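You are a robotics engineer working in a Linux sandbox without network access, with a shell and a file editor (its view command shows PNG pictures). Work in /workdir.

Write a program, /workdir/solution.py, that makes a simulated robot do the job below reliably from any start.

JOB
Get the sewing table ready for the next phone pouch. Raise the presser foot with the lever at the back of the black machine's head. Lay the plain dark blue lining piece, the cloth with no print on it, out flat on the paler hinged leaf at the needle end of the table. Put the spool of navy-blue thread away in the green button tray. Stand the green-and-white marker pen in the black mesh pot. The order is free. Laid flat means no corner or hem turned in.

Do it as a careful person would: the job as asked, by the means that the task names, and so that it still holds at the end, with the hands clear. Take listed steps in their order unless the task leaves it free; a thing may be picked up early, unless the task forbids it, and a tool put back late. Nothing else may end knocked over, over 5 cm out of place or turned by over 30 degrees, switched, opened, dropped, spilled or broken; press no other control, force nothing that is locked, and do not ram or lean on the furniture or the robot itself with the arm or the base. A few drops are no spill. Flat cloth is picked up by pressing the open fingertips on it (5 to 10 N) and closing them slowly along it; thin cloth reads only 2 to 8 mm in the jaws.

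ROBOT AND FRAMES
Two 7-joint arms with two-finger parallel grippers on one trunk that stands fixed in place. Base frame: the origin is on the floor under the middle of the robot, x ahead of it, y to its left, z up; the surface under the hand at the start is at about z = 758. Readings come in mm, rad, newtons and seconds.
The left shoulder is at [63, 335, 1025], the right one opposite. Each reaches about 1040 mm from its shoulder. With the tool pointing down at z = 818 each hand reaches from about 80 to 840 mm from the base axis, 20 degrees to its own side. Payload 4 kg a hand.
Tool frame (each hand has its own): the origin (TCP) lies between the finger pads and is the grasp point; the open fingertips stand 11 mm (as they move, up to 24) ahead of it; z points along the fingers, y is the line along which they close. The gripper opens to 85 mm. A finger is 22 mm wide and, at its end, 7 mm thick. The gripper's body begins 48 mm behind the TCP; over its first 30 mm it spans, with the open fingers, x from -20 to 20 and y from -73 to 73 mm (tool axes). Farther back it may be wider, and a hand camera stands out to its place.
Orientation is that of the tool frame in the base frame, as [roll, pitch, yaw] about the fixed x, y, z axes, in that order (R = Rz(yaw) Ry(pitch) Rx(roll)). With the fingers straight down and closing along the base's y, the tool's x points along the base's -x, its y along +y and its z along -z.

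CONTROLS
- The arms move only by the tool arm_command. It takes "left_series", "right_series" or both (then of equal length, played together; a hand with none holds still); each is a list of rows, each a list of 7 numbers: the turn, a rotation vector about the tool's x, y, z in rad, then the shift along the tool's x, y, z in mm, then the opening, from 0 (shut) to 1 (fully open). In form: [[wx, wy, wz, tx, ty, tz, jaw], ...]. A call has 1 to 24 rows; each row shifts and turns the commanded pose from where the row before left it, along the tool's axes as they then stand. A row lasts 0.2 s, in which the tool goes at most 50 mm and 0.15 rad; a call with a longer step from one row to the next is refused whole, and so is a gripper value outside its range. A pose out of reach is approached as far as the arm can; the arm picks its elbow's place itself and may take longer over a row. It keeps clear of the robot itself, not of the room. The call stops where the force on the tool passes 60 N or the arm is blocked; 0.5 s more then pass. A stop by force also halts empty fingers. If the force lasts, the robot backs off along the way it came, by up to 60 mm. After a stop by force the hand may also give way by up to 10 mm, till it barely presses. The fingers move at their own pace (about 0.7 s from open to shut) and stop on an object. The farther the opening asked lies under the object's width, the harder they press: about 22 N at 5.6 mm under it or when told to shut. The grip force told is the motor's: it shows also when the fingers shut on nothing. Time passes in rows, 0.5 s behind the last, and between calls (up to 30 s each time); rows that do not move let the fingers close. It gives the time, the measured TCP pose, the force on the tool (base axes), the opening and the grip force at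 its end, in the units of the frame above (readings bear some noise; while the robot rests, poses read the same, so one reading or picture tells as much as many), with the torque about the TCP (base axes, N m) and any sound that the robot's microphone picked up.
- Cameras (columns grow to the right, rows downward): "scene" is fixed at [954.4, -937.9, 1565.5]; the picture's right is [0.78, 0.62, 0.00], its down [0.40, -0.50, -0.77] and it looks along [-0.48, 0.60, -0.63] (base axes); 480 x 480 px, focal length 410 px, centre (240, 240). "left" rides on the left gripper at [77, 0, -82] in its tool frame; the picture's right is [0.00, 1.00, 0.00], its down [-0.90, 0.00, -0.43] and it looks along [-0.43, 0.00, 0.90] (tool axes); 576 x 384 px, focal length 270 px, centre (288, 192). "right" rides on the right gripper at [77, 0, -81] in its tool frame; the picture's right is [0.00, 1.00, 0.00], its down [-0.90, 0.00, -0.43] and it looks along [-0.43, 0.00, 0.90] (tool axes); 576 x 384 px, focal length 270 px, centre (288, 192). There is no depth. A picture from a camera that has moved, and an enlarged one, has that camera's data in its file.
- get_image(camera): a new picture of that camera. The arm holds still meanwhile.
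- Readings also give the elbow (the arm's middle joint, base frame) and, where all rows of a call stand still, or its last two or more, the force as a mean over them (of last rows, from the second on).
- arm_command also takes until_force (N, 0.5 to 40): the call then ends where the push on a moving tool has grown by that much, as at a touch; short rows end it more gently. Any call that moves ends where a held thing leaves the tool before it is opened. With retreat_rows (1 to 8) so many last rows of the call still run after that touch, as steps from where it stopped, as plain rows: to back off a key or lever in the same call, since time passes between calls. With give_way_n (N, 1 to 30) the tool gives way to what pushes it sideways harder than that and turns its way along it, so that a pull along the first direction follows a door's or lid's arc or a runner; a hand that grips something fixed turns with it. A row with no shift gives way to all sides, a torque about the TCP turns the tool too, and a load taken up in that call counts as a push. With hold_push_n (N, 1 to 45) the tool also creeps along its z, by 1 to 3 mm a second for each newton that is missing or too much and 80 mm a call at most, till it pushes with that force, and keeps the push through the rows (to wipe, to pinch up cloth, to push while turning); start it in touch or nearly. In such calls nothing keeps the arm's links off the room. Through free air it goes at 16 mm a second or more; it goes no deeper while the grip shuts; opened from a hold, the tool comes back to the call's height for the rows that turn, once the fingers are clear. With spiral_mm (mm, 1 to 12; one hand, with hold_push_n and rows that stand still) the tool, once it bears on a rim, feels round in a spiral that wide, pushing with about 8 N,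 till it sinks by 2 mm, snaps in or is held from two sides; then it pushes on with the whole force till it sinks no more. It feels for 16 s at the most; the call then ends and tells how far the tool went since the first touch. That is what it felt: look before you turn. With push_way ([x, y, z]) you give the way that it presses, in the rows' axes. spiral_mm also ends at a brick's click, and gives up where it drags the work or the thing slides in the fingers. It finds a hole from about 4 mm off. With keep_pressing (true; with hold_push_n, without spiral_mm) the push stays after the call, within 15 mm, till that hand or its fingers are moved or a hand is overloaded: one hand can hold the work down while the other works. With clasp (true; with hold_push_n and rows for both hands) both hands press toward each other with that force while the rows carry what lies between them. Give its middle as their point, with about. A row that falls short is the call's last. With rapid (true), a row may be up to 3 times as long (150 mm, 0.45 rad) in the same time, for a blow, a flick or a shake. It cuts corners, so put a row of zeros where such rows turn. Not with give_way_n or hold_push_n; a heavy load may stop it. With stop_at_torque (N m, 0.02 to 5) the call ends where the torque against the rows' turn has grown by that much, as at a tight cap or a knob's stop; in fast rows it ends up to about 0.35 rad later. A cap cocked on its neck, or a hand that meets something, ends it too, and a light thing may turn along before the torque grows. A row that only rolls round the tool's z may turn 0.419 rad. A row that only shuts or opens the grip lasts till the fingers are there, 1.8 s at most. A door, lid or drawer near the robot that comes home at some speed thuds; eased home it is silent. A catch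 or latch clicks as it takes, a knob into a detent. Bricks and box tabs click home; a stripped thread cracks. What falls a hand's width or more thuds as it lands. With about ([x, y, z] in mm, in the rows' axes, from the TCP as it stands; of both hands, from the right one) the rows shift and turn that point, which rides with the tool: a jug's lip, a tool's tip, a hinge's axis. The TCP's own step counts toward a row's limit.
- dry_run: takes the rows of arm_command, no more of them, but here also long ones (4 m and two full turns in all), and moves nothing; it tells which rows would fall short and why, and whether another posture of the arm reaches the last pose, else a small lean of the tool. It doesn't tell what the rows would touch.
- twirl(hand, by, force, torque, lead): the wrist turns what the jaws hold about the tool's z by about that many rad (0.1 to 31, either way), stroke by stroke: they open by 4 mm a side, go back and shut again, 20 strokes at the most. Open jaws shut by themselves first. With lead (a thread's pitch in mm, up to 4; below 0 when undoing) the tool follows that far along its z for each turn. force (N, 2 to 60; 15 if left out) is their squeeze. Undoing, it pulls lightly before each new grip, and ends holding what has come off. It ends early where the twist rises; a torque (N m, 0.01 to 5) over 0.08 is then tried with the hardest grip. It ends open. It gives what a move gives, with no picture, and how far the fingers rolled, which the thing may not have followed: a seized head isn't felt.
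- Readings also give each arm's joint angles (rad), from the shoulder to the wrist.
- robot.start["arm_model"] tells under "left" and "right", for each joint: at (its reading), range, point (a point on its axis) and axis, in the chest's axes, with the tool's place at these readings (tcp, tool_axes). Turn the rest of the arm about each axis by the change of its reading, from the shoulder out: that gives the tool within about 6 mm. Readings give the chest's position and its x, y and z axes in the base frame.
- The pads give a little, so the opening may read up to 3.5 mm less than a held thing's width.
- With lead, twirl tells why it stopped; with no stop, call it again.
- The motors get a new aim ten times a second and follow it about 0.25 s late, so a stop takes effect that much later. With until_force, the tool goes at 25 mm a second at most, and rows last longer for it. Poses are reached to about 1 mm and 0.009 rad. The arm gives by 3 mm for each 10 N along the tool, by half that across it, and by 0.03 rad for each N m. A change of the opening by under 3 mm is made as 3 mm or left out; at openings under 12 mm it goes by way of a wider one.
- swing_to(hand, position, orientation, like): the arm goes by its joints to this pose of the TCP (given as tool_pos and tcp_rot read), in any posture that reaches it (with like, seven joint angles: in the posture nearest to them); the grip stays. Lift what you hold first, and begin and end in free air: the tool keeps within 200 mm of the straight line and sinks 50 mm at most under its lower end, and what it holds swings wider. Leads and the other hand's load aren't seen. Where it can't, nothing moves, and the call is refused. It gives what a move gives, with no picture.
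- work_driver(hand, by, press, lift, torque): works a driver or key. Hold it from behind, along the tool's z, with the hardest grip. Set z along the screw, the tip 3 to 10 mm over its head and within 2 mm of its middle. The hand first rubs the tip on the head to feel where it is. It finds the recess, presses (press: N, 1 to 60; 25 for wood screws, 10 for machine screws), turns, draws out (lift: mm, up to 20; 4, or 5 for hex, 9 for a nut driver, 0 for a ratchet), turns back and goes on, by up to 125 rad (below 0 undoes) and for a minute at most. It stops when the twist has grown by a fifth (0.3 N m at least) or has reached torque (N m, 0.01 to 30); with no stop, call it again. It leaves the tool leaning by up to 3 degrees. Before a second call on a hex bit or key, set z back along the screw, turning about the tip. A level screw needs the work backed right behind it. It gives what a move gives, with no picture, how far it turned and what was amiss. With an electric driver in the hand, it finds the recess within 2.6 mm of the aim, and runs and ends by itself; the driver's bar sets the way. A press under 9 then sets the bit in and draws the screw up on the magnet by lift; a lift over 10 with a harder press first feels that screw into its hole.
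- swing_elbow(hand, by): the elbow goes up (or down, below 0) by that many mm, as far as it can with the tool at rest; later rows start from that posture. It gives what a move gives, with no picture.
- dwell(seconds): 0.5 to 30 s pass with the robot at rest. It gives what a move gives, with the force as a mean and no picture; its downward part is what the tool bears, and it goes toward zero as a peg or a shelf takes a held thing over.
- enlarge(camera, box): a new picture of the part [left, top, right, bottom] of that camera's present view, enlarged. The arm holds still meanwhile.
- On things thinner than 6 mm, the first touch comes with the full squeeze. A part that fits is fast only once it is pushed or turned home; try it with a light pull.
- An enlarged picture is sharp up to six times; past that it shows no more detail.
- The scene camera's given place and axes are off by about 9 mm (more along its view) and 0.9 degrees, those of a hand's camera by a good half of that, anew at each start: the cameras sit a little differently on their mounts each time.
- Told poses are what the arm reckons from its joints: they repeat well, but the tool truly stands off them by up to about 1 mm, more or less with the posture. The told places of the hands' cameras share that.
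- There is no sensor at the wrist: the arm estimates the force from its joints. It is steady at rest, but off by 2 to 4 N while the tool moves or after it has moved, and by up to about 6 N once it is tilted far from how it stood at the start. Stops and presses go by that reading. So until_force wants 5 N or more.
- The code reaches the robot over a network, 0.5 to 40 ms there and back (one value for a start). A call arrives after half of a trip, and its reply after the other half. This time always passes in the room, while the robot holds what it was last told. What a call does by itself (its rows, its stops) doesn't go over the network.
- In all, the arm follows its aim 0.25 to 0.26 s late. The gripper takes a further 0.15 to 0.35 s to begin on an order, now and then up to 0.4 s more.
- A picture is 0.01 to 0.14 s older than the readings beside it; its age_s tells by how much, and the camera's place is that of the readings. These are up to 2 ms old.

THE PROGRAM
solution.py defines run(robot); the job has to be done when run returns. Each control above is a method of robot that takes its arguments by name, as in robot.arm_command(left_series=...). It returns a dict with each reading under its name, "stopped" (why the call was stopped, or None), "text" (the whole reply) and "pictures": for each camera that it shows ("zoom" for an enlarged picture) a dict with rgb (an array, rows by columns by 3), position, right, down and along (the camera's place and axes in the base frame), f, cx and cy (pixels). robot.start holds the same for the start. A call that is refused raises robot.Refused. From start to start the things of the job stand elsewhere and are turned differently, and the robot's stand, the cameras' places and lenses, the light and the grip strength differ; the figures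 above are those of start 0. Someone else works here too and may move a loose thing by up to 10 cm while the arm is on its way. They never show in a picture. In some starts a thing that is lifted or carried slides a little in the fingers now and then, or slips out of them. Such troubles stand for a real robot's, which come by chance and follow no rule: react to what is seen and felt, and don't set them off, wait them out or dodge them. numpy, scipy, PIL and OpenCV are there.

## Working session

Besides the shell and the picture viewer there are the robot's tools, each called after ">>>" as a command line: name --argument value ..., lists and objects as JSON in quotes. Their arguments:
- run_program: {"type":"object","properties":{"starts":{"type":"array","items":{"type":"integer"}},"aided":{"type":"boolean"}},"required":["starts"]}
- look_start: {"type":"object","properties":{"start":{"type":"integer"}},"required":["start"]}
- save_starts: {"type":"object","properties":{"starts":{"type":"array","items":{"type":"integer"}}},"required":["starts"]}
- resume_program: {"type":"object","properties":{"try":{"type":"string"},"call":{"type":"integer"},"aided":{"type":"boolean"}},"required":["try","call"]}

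Start 0 reads:
clock: 0.0
left_tool_pos: [458.8, 28.0, 1144.7]
left_tcp_rot: [3.142, 0.0, -3.141]
left_wrist_force: [0.0, 0.0, 0.0]
left_moment: [0.0, 0.0, 0.0]
left_width: 85.2
left_finger_force: 0.2
left_joint angles: [0.538, 0.482, -0.22, 0.92, 0.103, 1.747, 2.428]
left_elbow: [228.9, 235.9, 1398.0]
right_tool_pos: [388.1, -492.1, 1144.9]
right_tcp_rot: [-3.142, 0.0, -3.14]
right_wrist_force: [0.0, 0.0, 0.0]
right_moment: [0.0, 0.0, 0.0]
right_width: 85.2
right_finger_force: 0.2
right_joint angles: [0.075, 0.127, 0.637, 1.428, -0.075, 1.613, -2.585]
right_elbow: [117.1, -331.9, 1442.0]
chest position: [-0.0, 0.1, 1024.7]
chest axes: [[1.0, 0.0004, 0.0], [-0.0004, 1.0, 0.0], [0.0, 0.0, 1.0]]
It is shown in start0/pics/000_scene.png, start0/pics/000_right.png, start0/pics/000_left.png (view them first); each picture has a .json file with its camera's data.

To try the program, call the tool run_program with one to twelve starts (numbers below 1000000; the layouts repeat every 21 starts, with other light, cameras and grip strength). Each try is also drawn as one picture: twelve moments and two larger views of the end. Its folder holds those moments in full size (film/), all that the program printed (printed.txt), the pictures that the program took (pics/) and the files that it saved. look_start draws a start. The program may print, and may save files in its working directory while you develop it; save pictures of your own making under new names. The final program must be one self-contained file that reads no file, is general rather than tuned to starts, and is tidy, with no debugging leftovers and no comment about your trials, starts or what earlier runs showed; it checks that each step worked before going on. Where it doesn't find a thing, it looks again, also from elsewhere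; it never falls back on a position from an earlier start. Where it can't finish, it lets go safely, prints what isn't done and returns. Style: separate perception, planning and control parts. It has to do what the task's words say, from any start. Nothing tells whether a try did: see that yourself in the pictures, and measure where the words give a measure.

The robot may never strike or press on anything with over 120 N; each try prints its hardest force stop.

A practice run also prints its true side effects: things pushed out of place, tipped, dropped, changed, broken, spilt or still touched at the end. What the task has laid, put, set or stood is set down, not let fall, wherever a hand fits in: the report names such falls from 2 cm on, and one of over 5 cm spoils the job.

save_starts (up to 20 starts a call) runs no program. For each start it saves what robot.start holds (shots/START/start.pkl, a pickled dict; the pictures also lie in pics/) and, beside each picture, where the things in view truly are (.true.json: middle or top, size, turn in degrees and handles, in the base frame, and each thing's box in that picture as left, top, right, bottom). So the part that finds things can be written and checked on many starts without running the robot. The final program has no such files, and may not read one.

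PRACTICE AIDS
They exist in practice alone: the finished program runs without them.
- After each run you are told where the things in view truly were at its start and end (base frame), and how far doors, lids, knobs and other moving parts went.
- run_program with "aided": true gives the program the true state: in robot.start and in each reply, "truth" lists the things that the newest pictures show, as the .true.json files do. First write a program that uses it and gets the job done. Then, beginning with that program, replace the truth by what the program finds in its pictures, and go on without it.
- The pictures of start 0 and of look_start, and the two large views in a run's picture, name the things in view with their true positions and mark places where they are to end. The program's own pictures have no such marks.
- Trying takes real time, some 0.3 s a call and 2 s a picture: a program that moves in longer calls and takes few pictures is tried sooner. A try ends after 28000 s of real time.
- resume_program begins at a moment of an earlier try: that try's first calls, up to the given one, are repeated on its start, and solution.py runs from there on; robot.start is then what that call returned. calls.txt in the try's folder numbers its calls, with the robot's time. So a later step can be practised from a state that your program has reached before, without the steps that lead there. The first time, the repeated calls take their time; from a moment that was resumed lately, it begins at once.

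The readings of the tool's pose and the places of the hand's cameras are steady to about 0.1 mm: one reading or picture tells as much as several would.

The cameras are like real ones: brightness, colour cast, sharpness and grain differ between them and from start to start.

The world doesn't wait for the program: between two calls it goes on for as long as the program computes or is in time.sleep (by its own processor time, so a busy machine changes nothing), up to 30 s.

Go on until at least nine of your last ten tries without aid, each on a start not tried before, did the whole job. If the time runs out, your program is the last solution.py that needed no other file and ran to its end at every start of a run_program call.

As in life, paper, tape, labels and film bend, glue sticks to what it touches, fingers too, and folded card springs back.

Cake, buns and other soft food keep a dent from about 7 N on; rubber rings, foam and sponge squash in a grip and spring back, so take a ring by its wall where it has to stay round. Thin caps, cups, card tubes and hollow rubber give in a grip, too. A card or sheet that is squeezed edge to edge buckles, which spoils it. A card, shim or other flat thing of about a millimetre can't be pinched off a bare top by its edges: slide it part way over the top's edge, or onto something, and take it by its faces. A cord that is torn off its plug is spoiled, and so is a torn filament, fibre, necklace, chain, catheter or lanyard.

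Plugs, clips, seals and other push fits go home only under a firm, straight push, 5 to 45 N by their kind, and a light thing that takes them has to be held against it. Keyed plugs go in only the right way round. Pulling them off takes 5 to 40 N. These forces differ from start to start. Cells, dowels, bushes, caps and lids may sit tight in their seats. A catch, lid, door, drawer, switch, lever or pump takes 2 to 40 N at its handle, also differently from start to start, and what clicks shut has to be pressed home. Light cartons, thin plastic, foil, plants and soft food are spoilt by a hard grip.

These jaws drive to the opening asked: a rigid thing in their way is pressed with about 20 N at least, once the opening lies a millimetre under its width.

```bash
cd /workdir; ls -laR . | head -50; cat start0/pics/*.json; nproc; free -g; python3 -c "import cv2, scipy, numpy; print(cv2.__version__, scipy.__version__, numpy.__version__)"
```

```text
.:
total 16
drwxr-xr-x  4 agent agent 4096 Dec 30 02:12 .
drwxr-xr-x 22 root  root  4096 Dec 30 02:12 ..
drwxr-xr-x  2 agent agent 4096 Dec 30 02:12 pics
drwxr-xr-x  3 agent agent 4096 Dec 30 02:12 start0

./pics:
total 8
drwxr-xr-x 2 agent agent 4096 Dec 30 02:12 .
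drwxr-xr-x 4 agent agent 4096 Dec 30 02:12 ..

./start0:
total 12
drwxr-xr-x 3 agent agent 4096 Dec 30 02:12 .
drwxr-xr-x 4 agent agent 4096 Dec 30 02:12 ..
drwxr-xr-x 2 agent agent 4096 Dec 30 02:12 pics

./start0/pics:
total 996
drwxr-xr-x 2 agent agent   4096 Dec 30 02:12 .
drwxr-xr-x 3 agent agent   4096 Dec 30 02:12 ..
-rw-r--r-- 1 agent agent    194 Jan  1  1970 000_left.json
-rw-r--r-- 1 agent agent 320702 Jan  1  1970 000_left.png
-rw-r--r-- 1 agent agent    195 Jan  1  1970 000_right.json
-rw-r--r-- 1 agent agent 293820 Jan  1  1970 000_right.png
-rw-r--r-- 1 agent agent    196 Jan  1  1970 000_scene.json
-rw-r--r-- 1 agent agent 377225 Jan  1  1970 000_scene.png
{"position": [382.0, 27.3, 1225.3], "right": [0.0009, 1.0, -0.0012], "down": [0.9024, -0.0003, 0.4309], "along": [0.4309, -0.0015, -0.9024], "f": 269.7, "cx": 288.0, "cy": 192.0, "age_s": 0.034}{"position": [311.0, -492.1, 1225.2], "right": [-0.0007, 1.0, -0.001], "down": [0.9026, 0.0011, 0.4305], "along": [0.4305, -0.0006, -0.9026], "f": 269.7, "cx": 288.0, "cy": 192.0, "age_s": 0.042}{"position": [954.4, -937.9, 1565.5], "right": [0.7814, 0.6241, 0.0], "down": [0.3961, -0.4959, -0.7728], "along": [-0.4823, 0.6038, -0.6347], "f": 409.6, "cx": 240.0, "cy": 240.0, "age_s": 0.115}2
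               total        used        free      shared  buff/cache   available
Mem:               3           0           3           0           0           3
Swap:              0           0           0
4.12.0 1.16.1 2.3.5
```

View /workdir/start0/pics/000_scene.png

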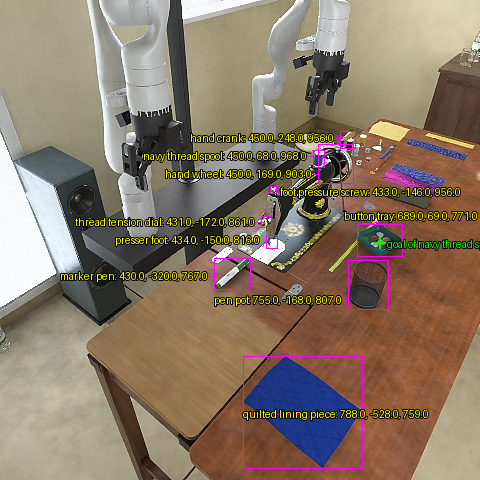

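View /workdir/start0/pics/000_left.png

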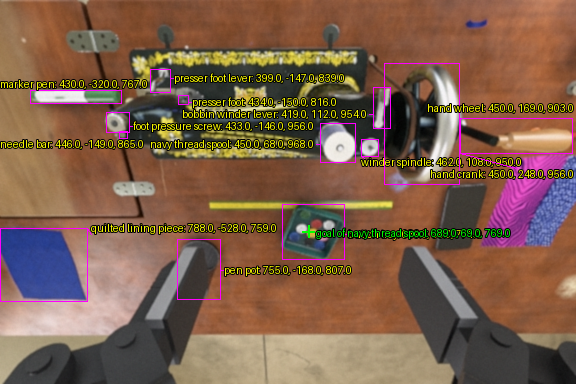

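View /workdir/start0/pics/000_right.png

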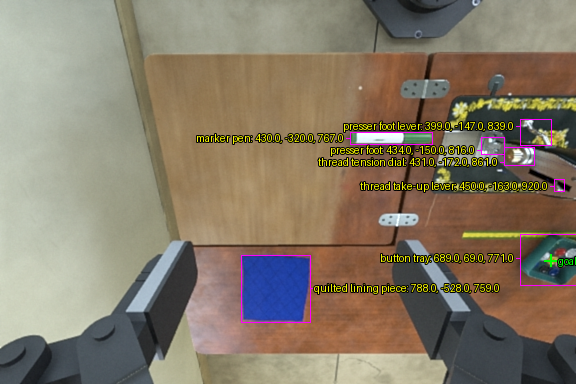

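>>> save_starts --starts '[0,1,2,3,4,5,6,7,8,9,10,11,12,13,14,15,16,17,18,19]'

```text
shots/0: start.pkl, pics/000_scene.true.json, pics/000_right.true.json, pics/000_left.true.json
shots/1: start.pkl, pics/000_scene.true.json, pics/000_right.true.json, pics/000_left.true.json
shots/2: start.pkl, pics/000_scene.true.json, pics/000_right.true.json, pics/000_left.true.json
shots/3: start.pkl, pics/000_scene.true.json, pics/000_right.true.json, pics/000_left.true.json
shots/4: start.pkl, pics/000_scene.true.json, pics/000_right.true.json, pics/000_left.true.json
shots/5: start.pkl, pics/000_scene.true.json, pics/000_right.true.json, pics/000_left.true.json
shots/6: start.pkl, pics/000_scene.true.json, pics/000_right.true.json, pics/000_left.true.json
shots/7: start.pkl, pics/000_scene.true.json, pics/000_right.true.json, pics/000_left.true.json
shots/8: start.pkl, pics/000_scene.true.json, pics/000_right.true.json, pics/000_left.true.json
shots/9: start.pkl, pics/000_scene.true.json, pics/000_right.true.json, pics/000_left.true.json
shots/10: start.pkl, pics/000_scene.true.json, pics/000_right.true.json, pics/000_left.true.json
shots/11: start.pkl, pics/000_scene.true.json, pics/000_right.true.json, pics/000_left.true.json
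shots/12: start.pkl, pics/000_scene.true.json, pics/000_right.true.json, pics/000_left.true.json
shots/13: start.pkl, pics/000_scene.true.json, pics/000_right.true.json, pics/000_left.true.json
shots/14: start.pkl, pics/000_scene.true.json, pics/000_right.true.json, pics/000_left.true.json
shots/15: start.pkl, pics/000_scene.true.json, pics/000_right.true.json, pics/000_left.true.json
shots/16: start.pkl, pics/000_scene.true.json, pics/000_right.true.json, pics/000_left.true.json
shots/17: start.pkl, pics/000_scene.true.json, pics/000_right.true.json, pics/000_left.true.json
shots/18: start.pkl, pics/000_scene.true.json, pics/000_right.true.json, pics/000_left.true.json
shots/19: start.pkl, pics/000_scene.true.json, pics/000_right.true.json, pics/000_left.true.json
```

```bash
cd /workdir; ls -R shots/0; cat shots/0/pics/*.true.json; python3 -c "
import pickle
s=pickle.load(open('shots/0/start.pkl','rb'))
for k,v in s.items():
    if k=='pictures':
        for c,p in v.items(): print(c,{a:(b if a!='rgb' else b.shape) for a,b in p.items()})
    else: print(k,v)
"; pip list 2>/dev/null
```

```text
shots/0:
pics
start.pkl

shots/0/pics:
000_left.json
000_left.png
000_left.true.json
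000_right.json
000_right.png
000_right.true.json
000_scene.json
000_scene.png
000_scene.true.json
{"time_s": 0.0, "things": [{"name": "presser foot lever", "centre": [399.0, -147.0, 839.0], "handles": [[393.0, -147.0, 826.0]], "moves": "turns", "axis": [0.0, 1.0, 0.0], "pivot": [415.0, -147.0, 872.0], "now": -0.0, "shut_open": [0.0, 80.0], "box": [150, 69, 170, 92]}, {"name": "quilted lining piece", "centre": [788.0, -528.0, 759.0], "corners": [[687.0, -598.0, 759.0], [884.0, -609.0, 758.0], [892.0, -461.0, 758.0], [694.0, -450.0, 759.0]], "top_z": 760.0, "own_corners": [[884.0, -609.0, 758.0], [892.0, -461.0, 758.0], [694.0, -450.0, 759.0], [687.0, -598.0, 759.0]], "lies_open": 1.0, "box": [0, 228, 87, 301]}, {"name": "table leaf top", "top": [480.0, -550.0, 758.0], "size": [300.0, 320.0], "yaw": 90.0}, {"name": "navy thread spool", "centre": [450.0, 68.0, 968.0], "size": [28.0, 28.0, 43.0], "yaw": 90.0, "tilt": 0, "foot_top_z": [947.0, 990.0], "box": [320, 123, 355, 162]}, {"name": "button tray", "centre": [689.0, 69.0, 771.0], "size": [100.0, 100.0, 26.0], "yaw": 161.0, "tilt": 0, "foot_top_z": [758.0, 784.0], "box": [282, 204, 344, 259]}, {"name": "marker pen", "centre": [430.0, -320.0, 767.0], "size": [135.0, 20.0, 18.0], "yaw": 90.0, "tilt": 0, "foot_top_z": [758.0, 776.0], "box": [30, 90, 121, 103]}, {"name": "pen pot", "centre": [755.0, -168.0, 807.0], "size": [80.0, 80.0, 98.0], "yaw": -149.0, "tilt": 0, "foot_top_z": [758.0, 856.0], "box": [177, 239, 220, 299]}, {"name": "winder spindle", "centre": [462.0, 108.0, 950.0], "moves": "turns", "axis": [0.0, 0.0, 1.0], "pivot": [462.0, 108.0, 946.0], "now": 0.0, "shut_open": [0.0, 360.0], "box": [361, 139, 378, 156]}, {"name": "bobbin winder lever", "centre": [419.0, 112.0, 954.0], "handles": [[409.0, 112.0, 960.0]],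 "moves": "turns", "axis": [0.0, 0.0, 1.0], "pivot": [436.0, 112.0, 950.0], "now": 0.0, "shut_open": [0.0, 50.0], "box": [373, 87, 390, 128]}, {"name": "foot pressure screw", "centre": [433.0, -146.0, 956.0], "handles": [[433.0, -146.0, 959.0]], "moves": "turns", "axis": [0.0, 0.0, -1.0], "pivot": [433.0, -146.0, 950.0], "now": 0.0, "shut_open": [-180.0, 180.0], "box": [106, 112, 129, 132]}, {"name": "hand wheel", "centre": [450.0, 169.0, 903.0], "handles": [[450.0, 176.0, 963.0]], "moves": "turns", "axis": [0.0, 1.0, 0.0], "pivot": [450.0, 157.0, 903.0], "now": -0.0, "shut_open": [0.0, 360.0], "box": [384, 63, 459, 184]}, {"name": "hand crank", "centre": [450.0, 248.0, 956.0], "handles": [[450.0, 265.0, 968.0]], "moves": "turns", "axis": [0.0, -1.0, 0.0], "pivot": [450.0, 220.0, 903.0], "now": -0.0, "shut_open": [0.0, 360.0], "box": [460, 118, 572, 153]}, {"name": "thread take-up lever", "centre": [450.0, -163.0, 920.0], "moves": "slides", "axis": [0.0, 0.0, 1.0], "now": -0.0, "shut_open": [-35.0, 12.0]}, {"name": "needle bar", "centre": [446.0, -149.0, 865.0], "moves": "slides", "axis": [0.0, 0.0, -1.0], "now": 7.7, "shut_open": [-3.0, 29.0], "box": [119, 131, 127, 138]}, {"name": "thread tension dial", "centre": [431.0, -172.0, 861.0], "handles": [[431.0, -181.0, 861.0]], "moves": "turns", "axis": [0.0, 1.0, 0.0], "pivot": [431.0, -170.0, 861.0], "now": 0.0, "shut_open": [-120.0, 120.0]}, {"name": "presser foot", "centre": [434.0, -150.0, 816.0], "moves": "slides", "axis": [0.0, 0.0, 1.0], "now": -0.0, "shut_open": [0.0, 10.0], "box": [178, 95, 188, 104]}]}{"time_s": 0.0, "things": [{"name": "presser foot lever", "centre": [399.0, -147.0, 839.0], "handles": [[393.0, -147.0, 826.0]], "moves": "turns", "axis": [0.0, 1.0, 0.0], "pivot": [415.0, -147.0, 872.0], "now": -0.0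, "shut_open": [0.0, 80.0], "box": [520, 119, 551, 145]}, {"name": "quilted lining piece", "centre": [788.0, -528.0, 759.0], "corners": [[687.0, -598.0, 759.0], [884.0, -609.0, 758.0], [892.0, -461.0, 758.0], [694.0, -450.0, 759.0]], "top_z": 760.0, "own_corners": [[884.0, -609.0, 758.0], [892.0, -461.0, 758.0], [694.0, -450.0, 759.0], [687.0, -598.0, 759.0]], "lies_open": 1.0, "box": [241, 255, 310, 322]}, {"name": "table leaf top", "top": [480.0, -550.0, 758.0], "size": [300.0, 320.0], "yaw": 90.0}, {"name": "navy thread spool", "centre": [450.0, 68.0, 968.0], "size": [28.0, 28.0, 43.0], "yaw": 90.0, "tilt": 0, "foot_top_z": [947.0, 990.0]}, {"name": "button tray", "centre": [689.0, 69.0, 771.0], "size": [100.0, 100.0, 26.0], "yaw": 161.0, "tilt": 0, "foot_top_z": [758.0, 784.0], "box": [520, 234, 576, 285]}, {"name": "marker pen", "centre": [430.0, -320.0, 767.0], "size": [135.0, 20.0, 18.0], "yaw": 90.0, "tilt": 0, "foot_top_z": [758.0, 776.0], "box": [350, 132, 432, 144]}, {"name": "pen pot", "centre": [755.0, -168.0, 807.0], "size": [80.0, 80.0, 98.0], "yaw": -149.0, "tilt": 0, "foot_top_z": [758.0, 856.0]}, {"name": "winder spindle", "centre": [462.0, 108.0, 950.0], "moves": "turns", "axis": [0.0, 0.0, 1.0], "pivot": [462.0, 108.0, 946.0], "now": 0.0, "shut_open": [0.0, 360.0]}, {"name": "bobbin winder lever", "centre": [419.0, 112.0, 954.0], "handles": [[409.0, 112.0, 960.0]], "moves": "turns", "axis": [0.0, 0.0, 1.0], "pivot": [436.0, 112.0, 950.0], "now": 0.0, "shut_open": [0.0, 50.0]}, {"name": "foot pressure screw", "centre": [433.0, -146.0, 956.0], "handles": [[433.0, -146.0, 959.0]], "moves": "turns", "axis": [0.0, 0.0, -1.0], "pivot": [433.0, -146.0, 950.0], "now": 0.0, "shut_open": [-180.0, 180.0]}, {"name": "hand wheel", "centre": [450.0, 169.0, 903.0],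 "handles": [[450.0, 176.0, 963.0]], "moves": "turns", "axis": [0.0, 1.0, 0.0], "pivot": [450.0, 157.0, 903.0], "now": -0.0, "shut_open": [0.0, 360.0]}, {"name": "hand crank", "centre": [450.0, 248.0, 956.0], "handles": [[450.0, 265.0, 968.0]], "moves": "turns", "axis": [0.0, -1.0, 0.0], "pivot": [450.0, 220.0, 903.0], "now": -0.0, "shut_open": [0.0, 360.0]}, {"name": "thread take-up lever", "centre": [450.0, -163.0, 920.0], "moves": "slides", "axis": [0.0, 0.0, 1.0], "now": -0.0, "shut_open": [-35.0, 12.0], "box": [554, 179, 564, 191]}, {"name": "needle bar", "centre": [446.0, -149.0, 865.0], "moves": "slides", "axis": [0.0, 0.0, -1.0], "now": 7.7, "shut_open": [-3.0, 29.0]}, {"name": "thread tension dial", "centre": [431.0, -172.0, 861.0], "handles": [[431.0, -181.0, 861.0]], "moves": "turns", "axis": [0.0, 1.0, 0.0], "pivot": [431.0, -170.0, 861.0], "now": 0.0, "shut_open": [-120.0, 120.0], "box": [504, 147, 534, 165]}, {"name": "presser foot", "centre": [434.0, -150.0, 816.0], "moves": "slides", "axis": [0.0, 0.0, 1.0], "now": -0.0, "shut_open": [0.0, 10.0], "box": [481, 137, 504, 154]}]}{"time_s": 0.0, "things": [{"name": "presser foot lever", "centre": [399.0, -147.0, 839.0], "handles": [[393.0, -147.0, 826.0]], "moves": "turns", "axis": [0.0, 1.0, 0.0], "pivot": [415.0, -147.0, 872.0], "now": -0.0, "shut_open": [0.0, 80.0]}, {"name": "quilted lining piece", "centre": [788.0, -528.0, 759.0], "corners": [[687.0, -598.0, 759.0], [884.0, -609.0, 758.0], [892.0, -461.0, 758.0], [694.0, -450.0, 759.0]], "top_z": 760.0, "own_corners": [[884.0, -609.0, 758.0], [892.0, -461.0, 758.0], [694.0, -450.0, 759.0], [687.0, -598.0, 759.0]], "lies_open": 1.0, "box": [243, 356, 362, 468]}, {"name": "table leaf top", "top": [480.0, -550.0, 758.0], "size": [300.0, 320.0], "yaw": 90.0},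 {"name": "navy thread spool", "centre": [450.0, 68.0, 968.0], "size": [28.0, 28.0, 43.0], "yaw": 90.0, "tilt": 0, "foot_top_z": [947.0, 990.0], "box": [313, 150, 324, 167]}, {"name": "button tray", "centre": [689.0, 69.0, 771.0], "size": [100.0, 100.0, 26.0], "yaw": 161.0, "tilt": 0, "foot_top_z": [758.0, 784.0], "box": [357, 224, 402, 256]}, {"name": "marker pen", "centre": [430.0, -320.0, 767.0], "size": [135.0, 20.0, 18.0], "yaw": 90.0, "tilt": 0, "foot_top_z": [758.0, 776.0], "box": [214, 258, 250, 289]}, {"name": "pen pot", "centre": [755.0, -168.0, 807.0], "size": [80.0, 80.0, 98.0], "yaw": -149.0, "tilt": 0, "foot_top_z": [758.0, 856.0], "box": [348, 260, 388, 309]}, {"name": "winder spindle", "centre": [462.0, 108.0, 950.0], "moves": "turns", "axis": [0.0, 0.0, 1.0], "pivot": [462.0, 108.0, 946.0], "now": 0.0, "shut_open": [0.0, 360.0]}, {"name": "bobbin winder lever", "centre": [419.0, 112.0, 954.0], "handles": [[409.0, 112.0, 960.0]], "moves": "turns", "axis": [0.0, 0.0, 1.0], "pivot": [436.0, 112.0, 950.0], "now": 0.0, "shut_open": [0.0, 50.0]}, {"name": "foot pressure screw", "centre": [433.0, -146.0, 956.0], "handles": [[433.0, -146.0, 959.0]], "moves": "turns", "axis": [0.0, 0.0, -1.0], "pivot": [433.0, -146.0, 950.0], "now": 0.0, "shut_open": [-180.0, 180.0], "box": [270, 186, 276, 193]}, {"name": "hand wheel", "centre": [450.0, 169.0, 903.0], "handles": [[450.0, 176.0, 963.0]], "moves": "turns", "axis": [0.0, 1.0, 0.0], "pivot": [450.0, 157.0, 903.0], "now": -0.0, "shut_open": [0.0, 360.0], "box": [318, 144, 353, 183]}, {"name": "hand crank", "centre": [450.0, 248.0, 956.0], "handles": [[450.0, 265.0, 968.0]], "moves": "turns", "axis": [0.0, -1.0, 0.0], "pivot": [450.0, 220.0, 903.0], "now": -0.0, "shut_open": [0.0, 360.0], "box": [340, 131, 355, 148]},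 {"name": "thread take-up lever", "centre": [450.0, -163.0, 920.0], "moves": "slides", "axis": [0.0, 0.0, 1.0], "now": -0.0, "shut_open": [-35.0, 12.0]}, {"name": "needle bar", "centre": [446.0, -149.0, 865.0], "moves": "slides", "axis": [0.0, 0.0, -1.0], "now": 7.7, "shut_open": [-3.0, 29.0]}, {"name": "thread tension dial", "centre": [431.0, -172.0, 861.0], "handles": [[431.0, -181.0, 861.0]], "moves": "turns", "axis": [0.0, 1.0, 0.0], "pivot": [431.0, -170.0, 861.0], "now": 0.0, "shut_open": [-120.0, 120.0], "box": [261, 216, 271, 227]}, {"name": "presser foot", "centre": [434.0, -150.0, 816.0], "moves": "slides", "axis": [0.0, 0.0, 1.0], "now": -0.0, "shut_open": [0.0, 10.0], "box": [266, 235, 277, 248]}]}stopped None
text clock: 0.0
left_tool_pos: [458.8, 28.0, 1144.7]
left_tcp_rot: [3.142, 0.0, -3.141]
left_wrist_force: [0.0, 0.0, 0.0]
left_moment: [0.0, 0.0, 0.0]
left_width: 85.2
left_finger_force: 0.2
left_joint angles: [0.538, 0.482, -0.22, 0.92, 0.103, 1.747, 2.428]
left_elbow: [228.9, 235.9, 1398.0]
right_tool_pos: [388.1, -492.1, 1144.9]
right_tcp_rot: [-3.142, 0.0, -3.14]
right_wrist_force: [0.0, 0.0, 0.0]
right_moment: [0.0, 0.0, 0.0]
right_width: 85.2
right_finger_force: 0.2
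right_joint angles: [0.075, 0.127, 0.637, 1.428, -0.075, 1.613, -2.585]
right_elbow: [117.1, -331.9, 1442.0]
chest position: [-0.0, 0.1, 1024.7]
chest axes: [[1.0, 0.0004, 0.0], [-0.0004, 1.0, 0.0], [0.0, 0.0, 1.0]]
clock 0.0
left_tool_pos [458.8, 28.0, 1144.7]
left_tcp_rot [3.142, 0.0, -3.141]
left_wrist_force [0.0, 0.0, 0.0]
left_moment [0.0, 0.0, 0.0]
left_width 85.2
left_finger_force 0.2
left_joint angles [0.538, 0.482, -0.22, 0.92, 0.103, 1.747, 2.428]
left_elbow [228.9, 235.9, 1398.0]
right_tool_pos [388.1, -492.1, 1144.9]
right_tcp_rot [-3.142, 0.0, -3.14]
right_wrist_force [0.0, 0.0, 0.0]
right_moment [0.0, 0.0, 0.0]
right_width 85.2
right_finger_force 0.2
right_joint angles [0.075, 0.127, 0.637, 1.428, -0.075, 1.613, -2.585]
right_elbow [117.1, -331.9, 1442.0]
chest position [-0.0, 0.1, 1024.7]
chest axes [[1.0, 0.0004, 0.0], [-0.0004, 1.0, 0.0], [0.0, 0.0, 1.0]]
scene {'position': array([ 954.4, -937.9, 1565.5]), 'right': array([0.7814, 0.6241, 0.    ]), 'down': array([ 0.3961, -0.4959, -0.7728]), 'along': array([-0.4823,  0.6038, -0.6347]), 'f': 409.6, 'cx': 240.0, 'cy': 240.0, 'age_s': 0.115, 'rgb': (480, 480, 3)}
right {'position': array([ 311. , -492.1, 1225.2]), 'right': array([-7.e-04,  1.e+00, -1.e-03]), 'down': array([0.9026, 0.0011, 0.4305]), 'along': array([ 4.305e-01, -6.000e-04, -9.026e-01]), 'f': 269.7, 'cx': 288.0, 'cy': 192.0, 'age_s': 0.042, 'rgb': (384, 576, 3)}
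left {'position': array([ 382. ,   27.3, 1225.3]), 'right': array([ 9.0e-04,  1.0e+00, -1.2e-03]), 'down': array([ 9.024e-01, -3.000e-04,  4.309e-01]), 'along': array([ 0.4309, -0.0015, -0.9024]), 'f': 269.7, 'cx': 288.0, 'cy': 192.0, 'age_s': 0.034, 'rgb': (384, 576, 3)}
arm_model {'left': {'at': [0.53669, 0.48241, -0.22061, 0.91996, 0.10315, 1.7476, 2.42705], 'range': [[-3.05433, 3.05433], [-2.19911, 2.19911], [-3.05433, 3.05433], [0.03491, 2.53073], [-3.05433, 3.05433], [-2.04204, 2.04204], [-3.05433, 3.05433]], 'point': [[60.0, 330.0, -128.4], [62.8, 334.6, 0.0], [149.9, 290.2, 186.4], [229.5, 235.6, 373.4], [380.3, 96.4, 410.8], [458.9, 28.0, 429.5], [458.9, 27.8, 262.1]], 'axis': [[0.0, 0.0, -1.0], [0.5113, 0.8594, 0.0], [0.3987, -0.2372, 0.8859], [0.6655, 0.7395, -0.1015], [0.7436, -0.6449, 0.1765], [0.6552, 0.7554, -0.0001], [0.0004, -0.0005, -1.0]], 'slides': [False, False, False, False, False, False, False], 'tcp': [458.9, 27.7, 120.0], 'tool_axes': [[-1.0, 0.0, -0.0004], [0.0, 1.0, -0.0005], [0.0004, -0.0005, -1.0]]}, 'right': {'at': [0.0747, 0.12671, 0.63652, 1.42716, -0.0754, 1.61216, -2.58501], 'range': [[-3.05433, 3.05433], [-2.19911, 2.19911], [-3.05433, 3.05433], [0.03491, 2.53073], [-3.05433, 3.05433], [-2.04204, 2.04204], [-3.05433, 3.05433]], 'point': [[60.0, -330.0, -128.4], [60.4, -335.4, 0.0], [87.4, -339.7, 208.7], [117.3, -332.4, 416.9], [297.7, -436.7, 425.1], [387.7, -492.3, 429.4], [387.8, -492.2, 262.0]], 'axis': [[0.0, 0.0, 1.0], [-0.0746, 0.9972, 0.0], [-0.1261, -0.0094, -0.992], [0.528, 0.8459, -0.0752], [-0.8492, 0.5264, -0.0414], [0.5269, 0.8499, 0.0001], [-0.0001, 0.0, 1.0]], 'slides': [False, False, False, False, False, False, False], 'tcp': [387.9, -492.2, 119.9], 'tool_axes': [[-1.0, -0.0017, -0.0001], [-0.0017, 1.0, 0.0], [0.0001, 0.0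, -1.0]]}}
```

>>> save_starts --starts '[20,21,22,23,24,25,26,27,28,29,30,31,32,33,34,35,36,37,38,39]'

```text
shots/20: start.pkl, pics/000_scene.true.json, pics/000_right.true.json, pics/000_left.true.json
shots/21: start.pkl, pics/000_scene.true.json, pics/000_right.true.json, pics/000_left.true.json
shots/22: start.pkl, pics/000_scene.true.json, pics/000_right.true.json, pics/000_left.true.json
shots/23: start.pkl, pics/000_scene.true.json, pics/000_right.true.json, pics/000_left.true.json
shots/24: start.pkl, pics/000_scene.true.json, pics/000_right.true.json, pics/000_left.true.json
shots/25: start.pkl, pics/000_scene.true.json, pics/000_right.true.json, pics/000_left.true.json
shots/26: start.pkl, pics/000_scene.true.json, pics/000_right.true.json, pics/000_left.true.json
shots/27: start.pkl, pics/000_scene.true.json, pics/000_right.true.json, pics/000_left.true.json
shots/28: start.pkl, pics/000_scene.true.json, pics/000_right.true.json, pics/000_left.true.json
shots/29: start.pkl, pics/000_scene.true.json, pics/000_right.true.json, pics/000_left.true.json
shots/30: start.pkl, pics/000_scene.true.json, pics/000_right.true.json, pics/000_left.true.json
shots/31: start.pkl, pics/000_scene.true.json, pics/000_right.true.json, pics/000_left.true.json
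shots/32: start.pkl, pics/000_scene.true.json, pics/000_right.true.json, pics/000_left.true.json
shots/33: start.pkl, pics/000_scene.true.json, pics/000_right.true.json, pics/000_left.true.json
shots/34: start.pkl, pics/000_scene.true.json, pics/000_right.true.json, pics/000_left.true.json
shots/35: start.pkl, pics/000_scene.true.json, pics/000_right.true.json, pics/000_left.true.json
shots/36: start.pkl, pics/000_scene.true.json, pics/000_right.true.json, pics/000_left.true.json
shots/37: start.pkl, pics/000_scene.true.json, pics/000_right.true.json, pics/000_left.true.json
shots/38: start.pkl, pics/000_scene.true.json, pics/000_right.true.json, pics/000_left.true.json
shots/39: start.pkl, pics/000_scene.true.json, pics/000_right.true.json, pics/000_left.true.json
```

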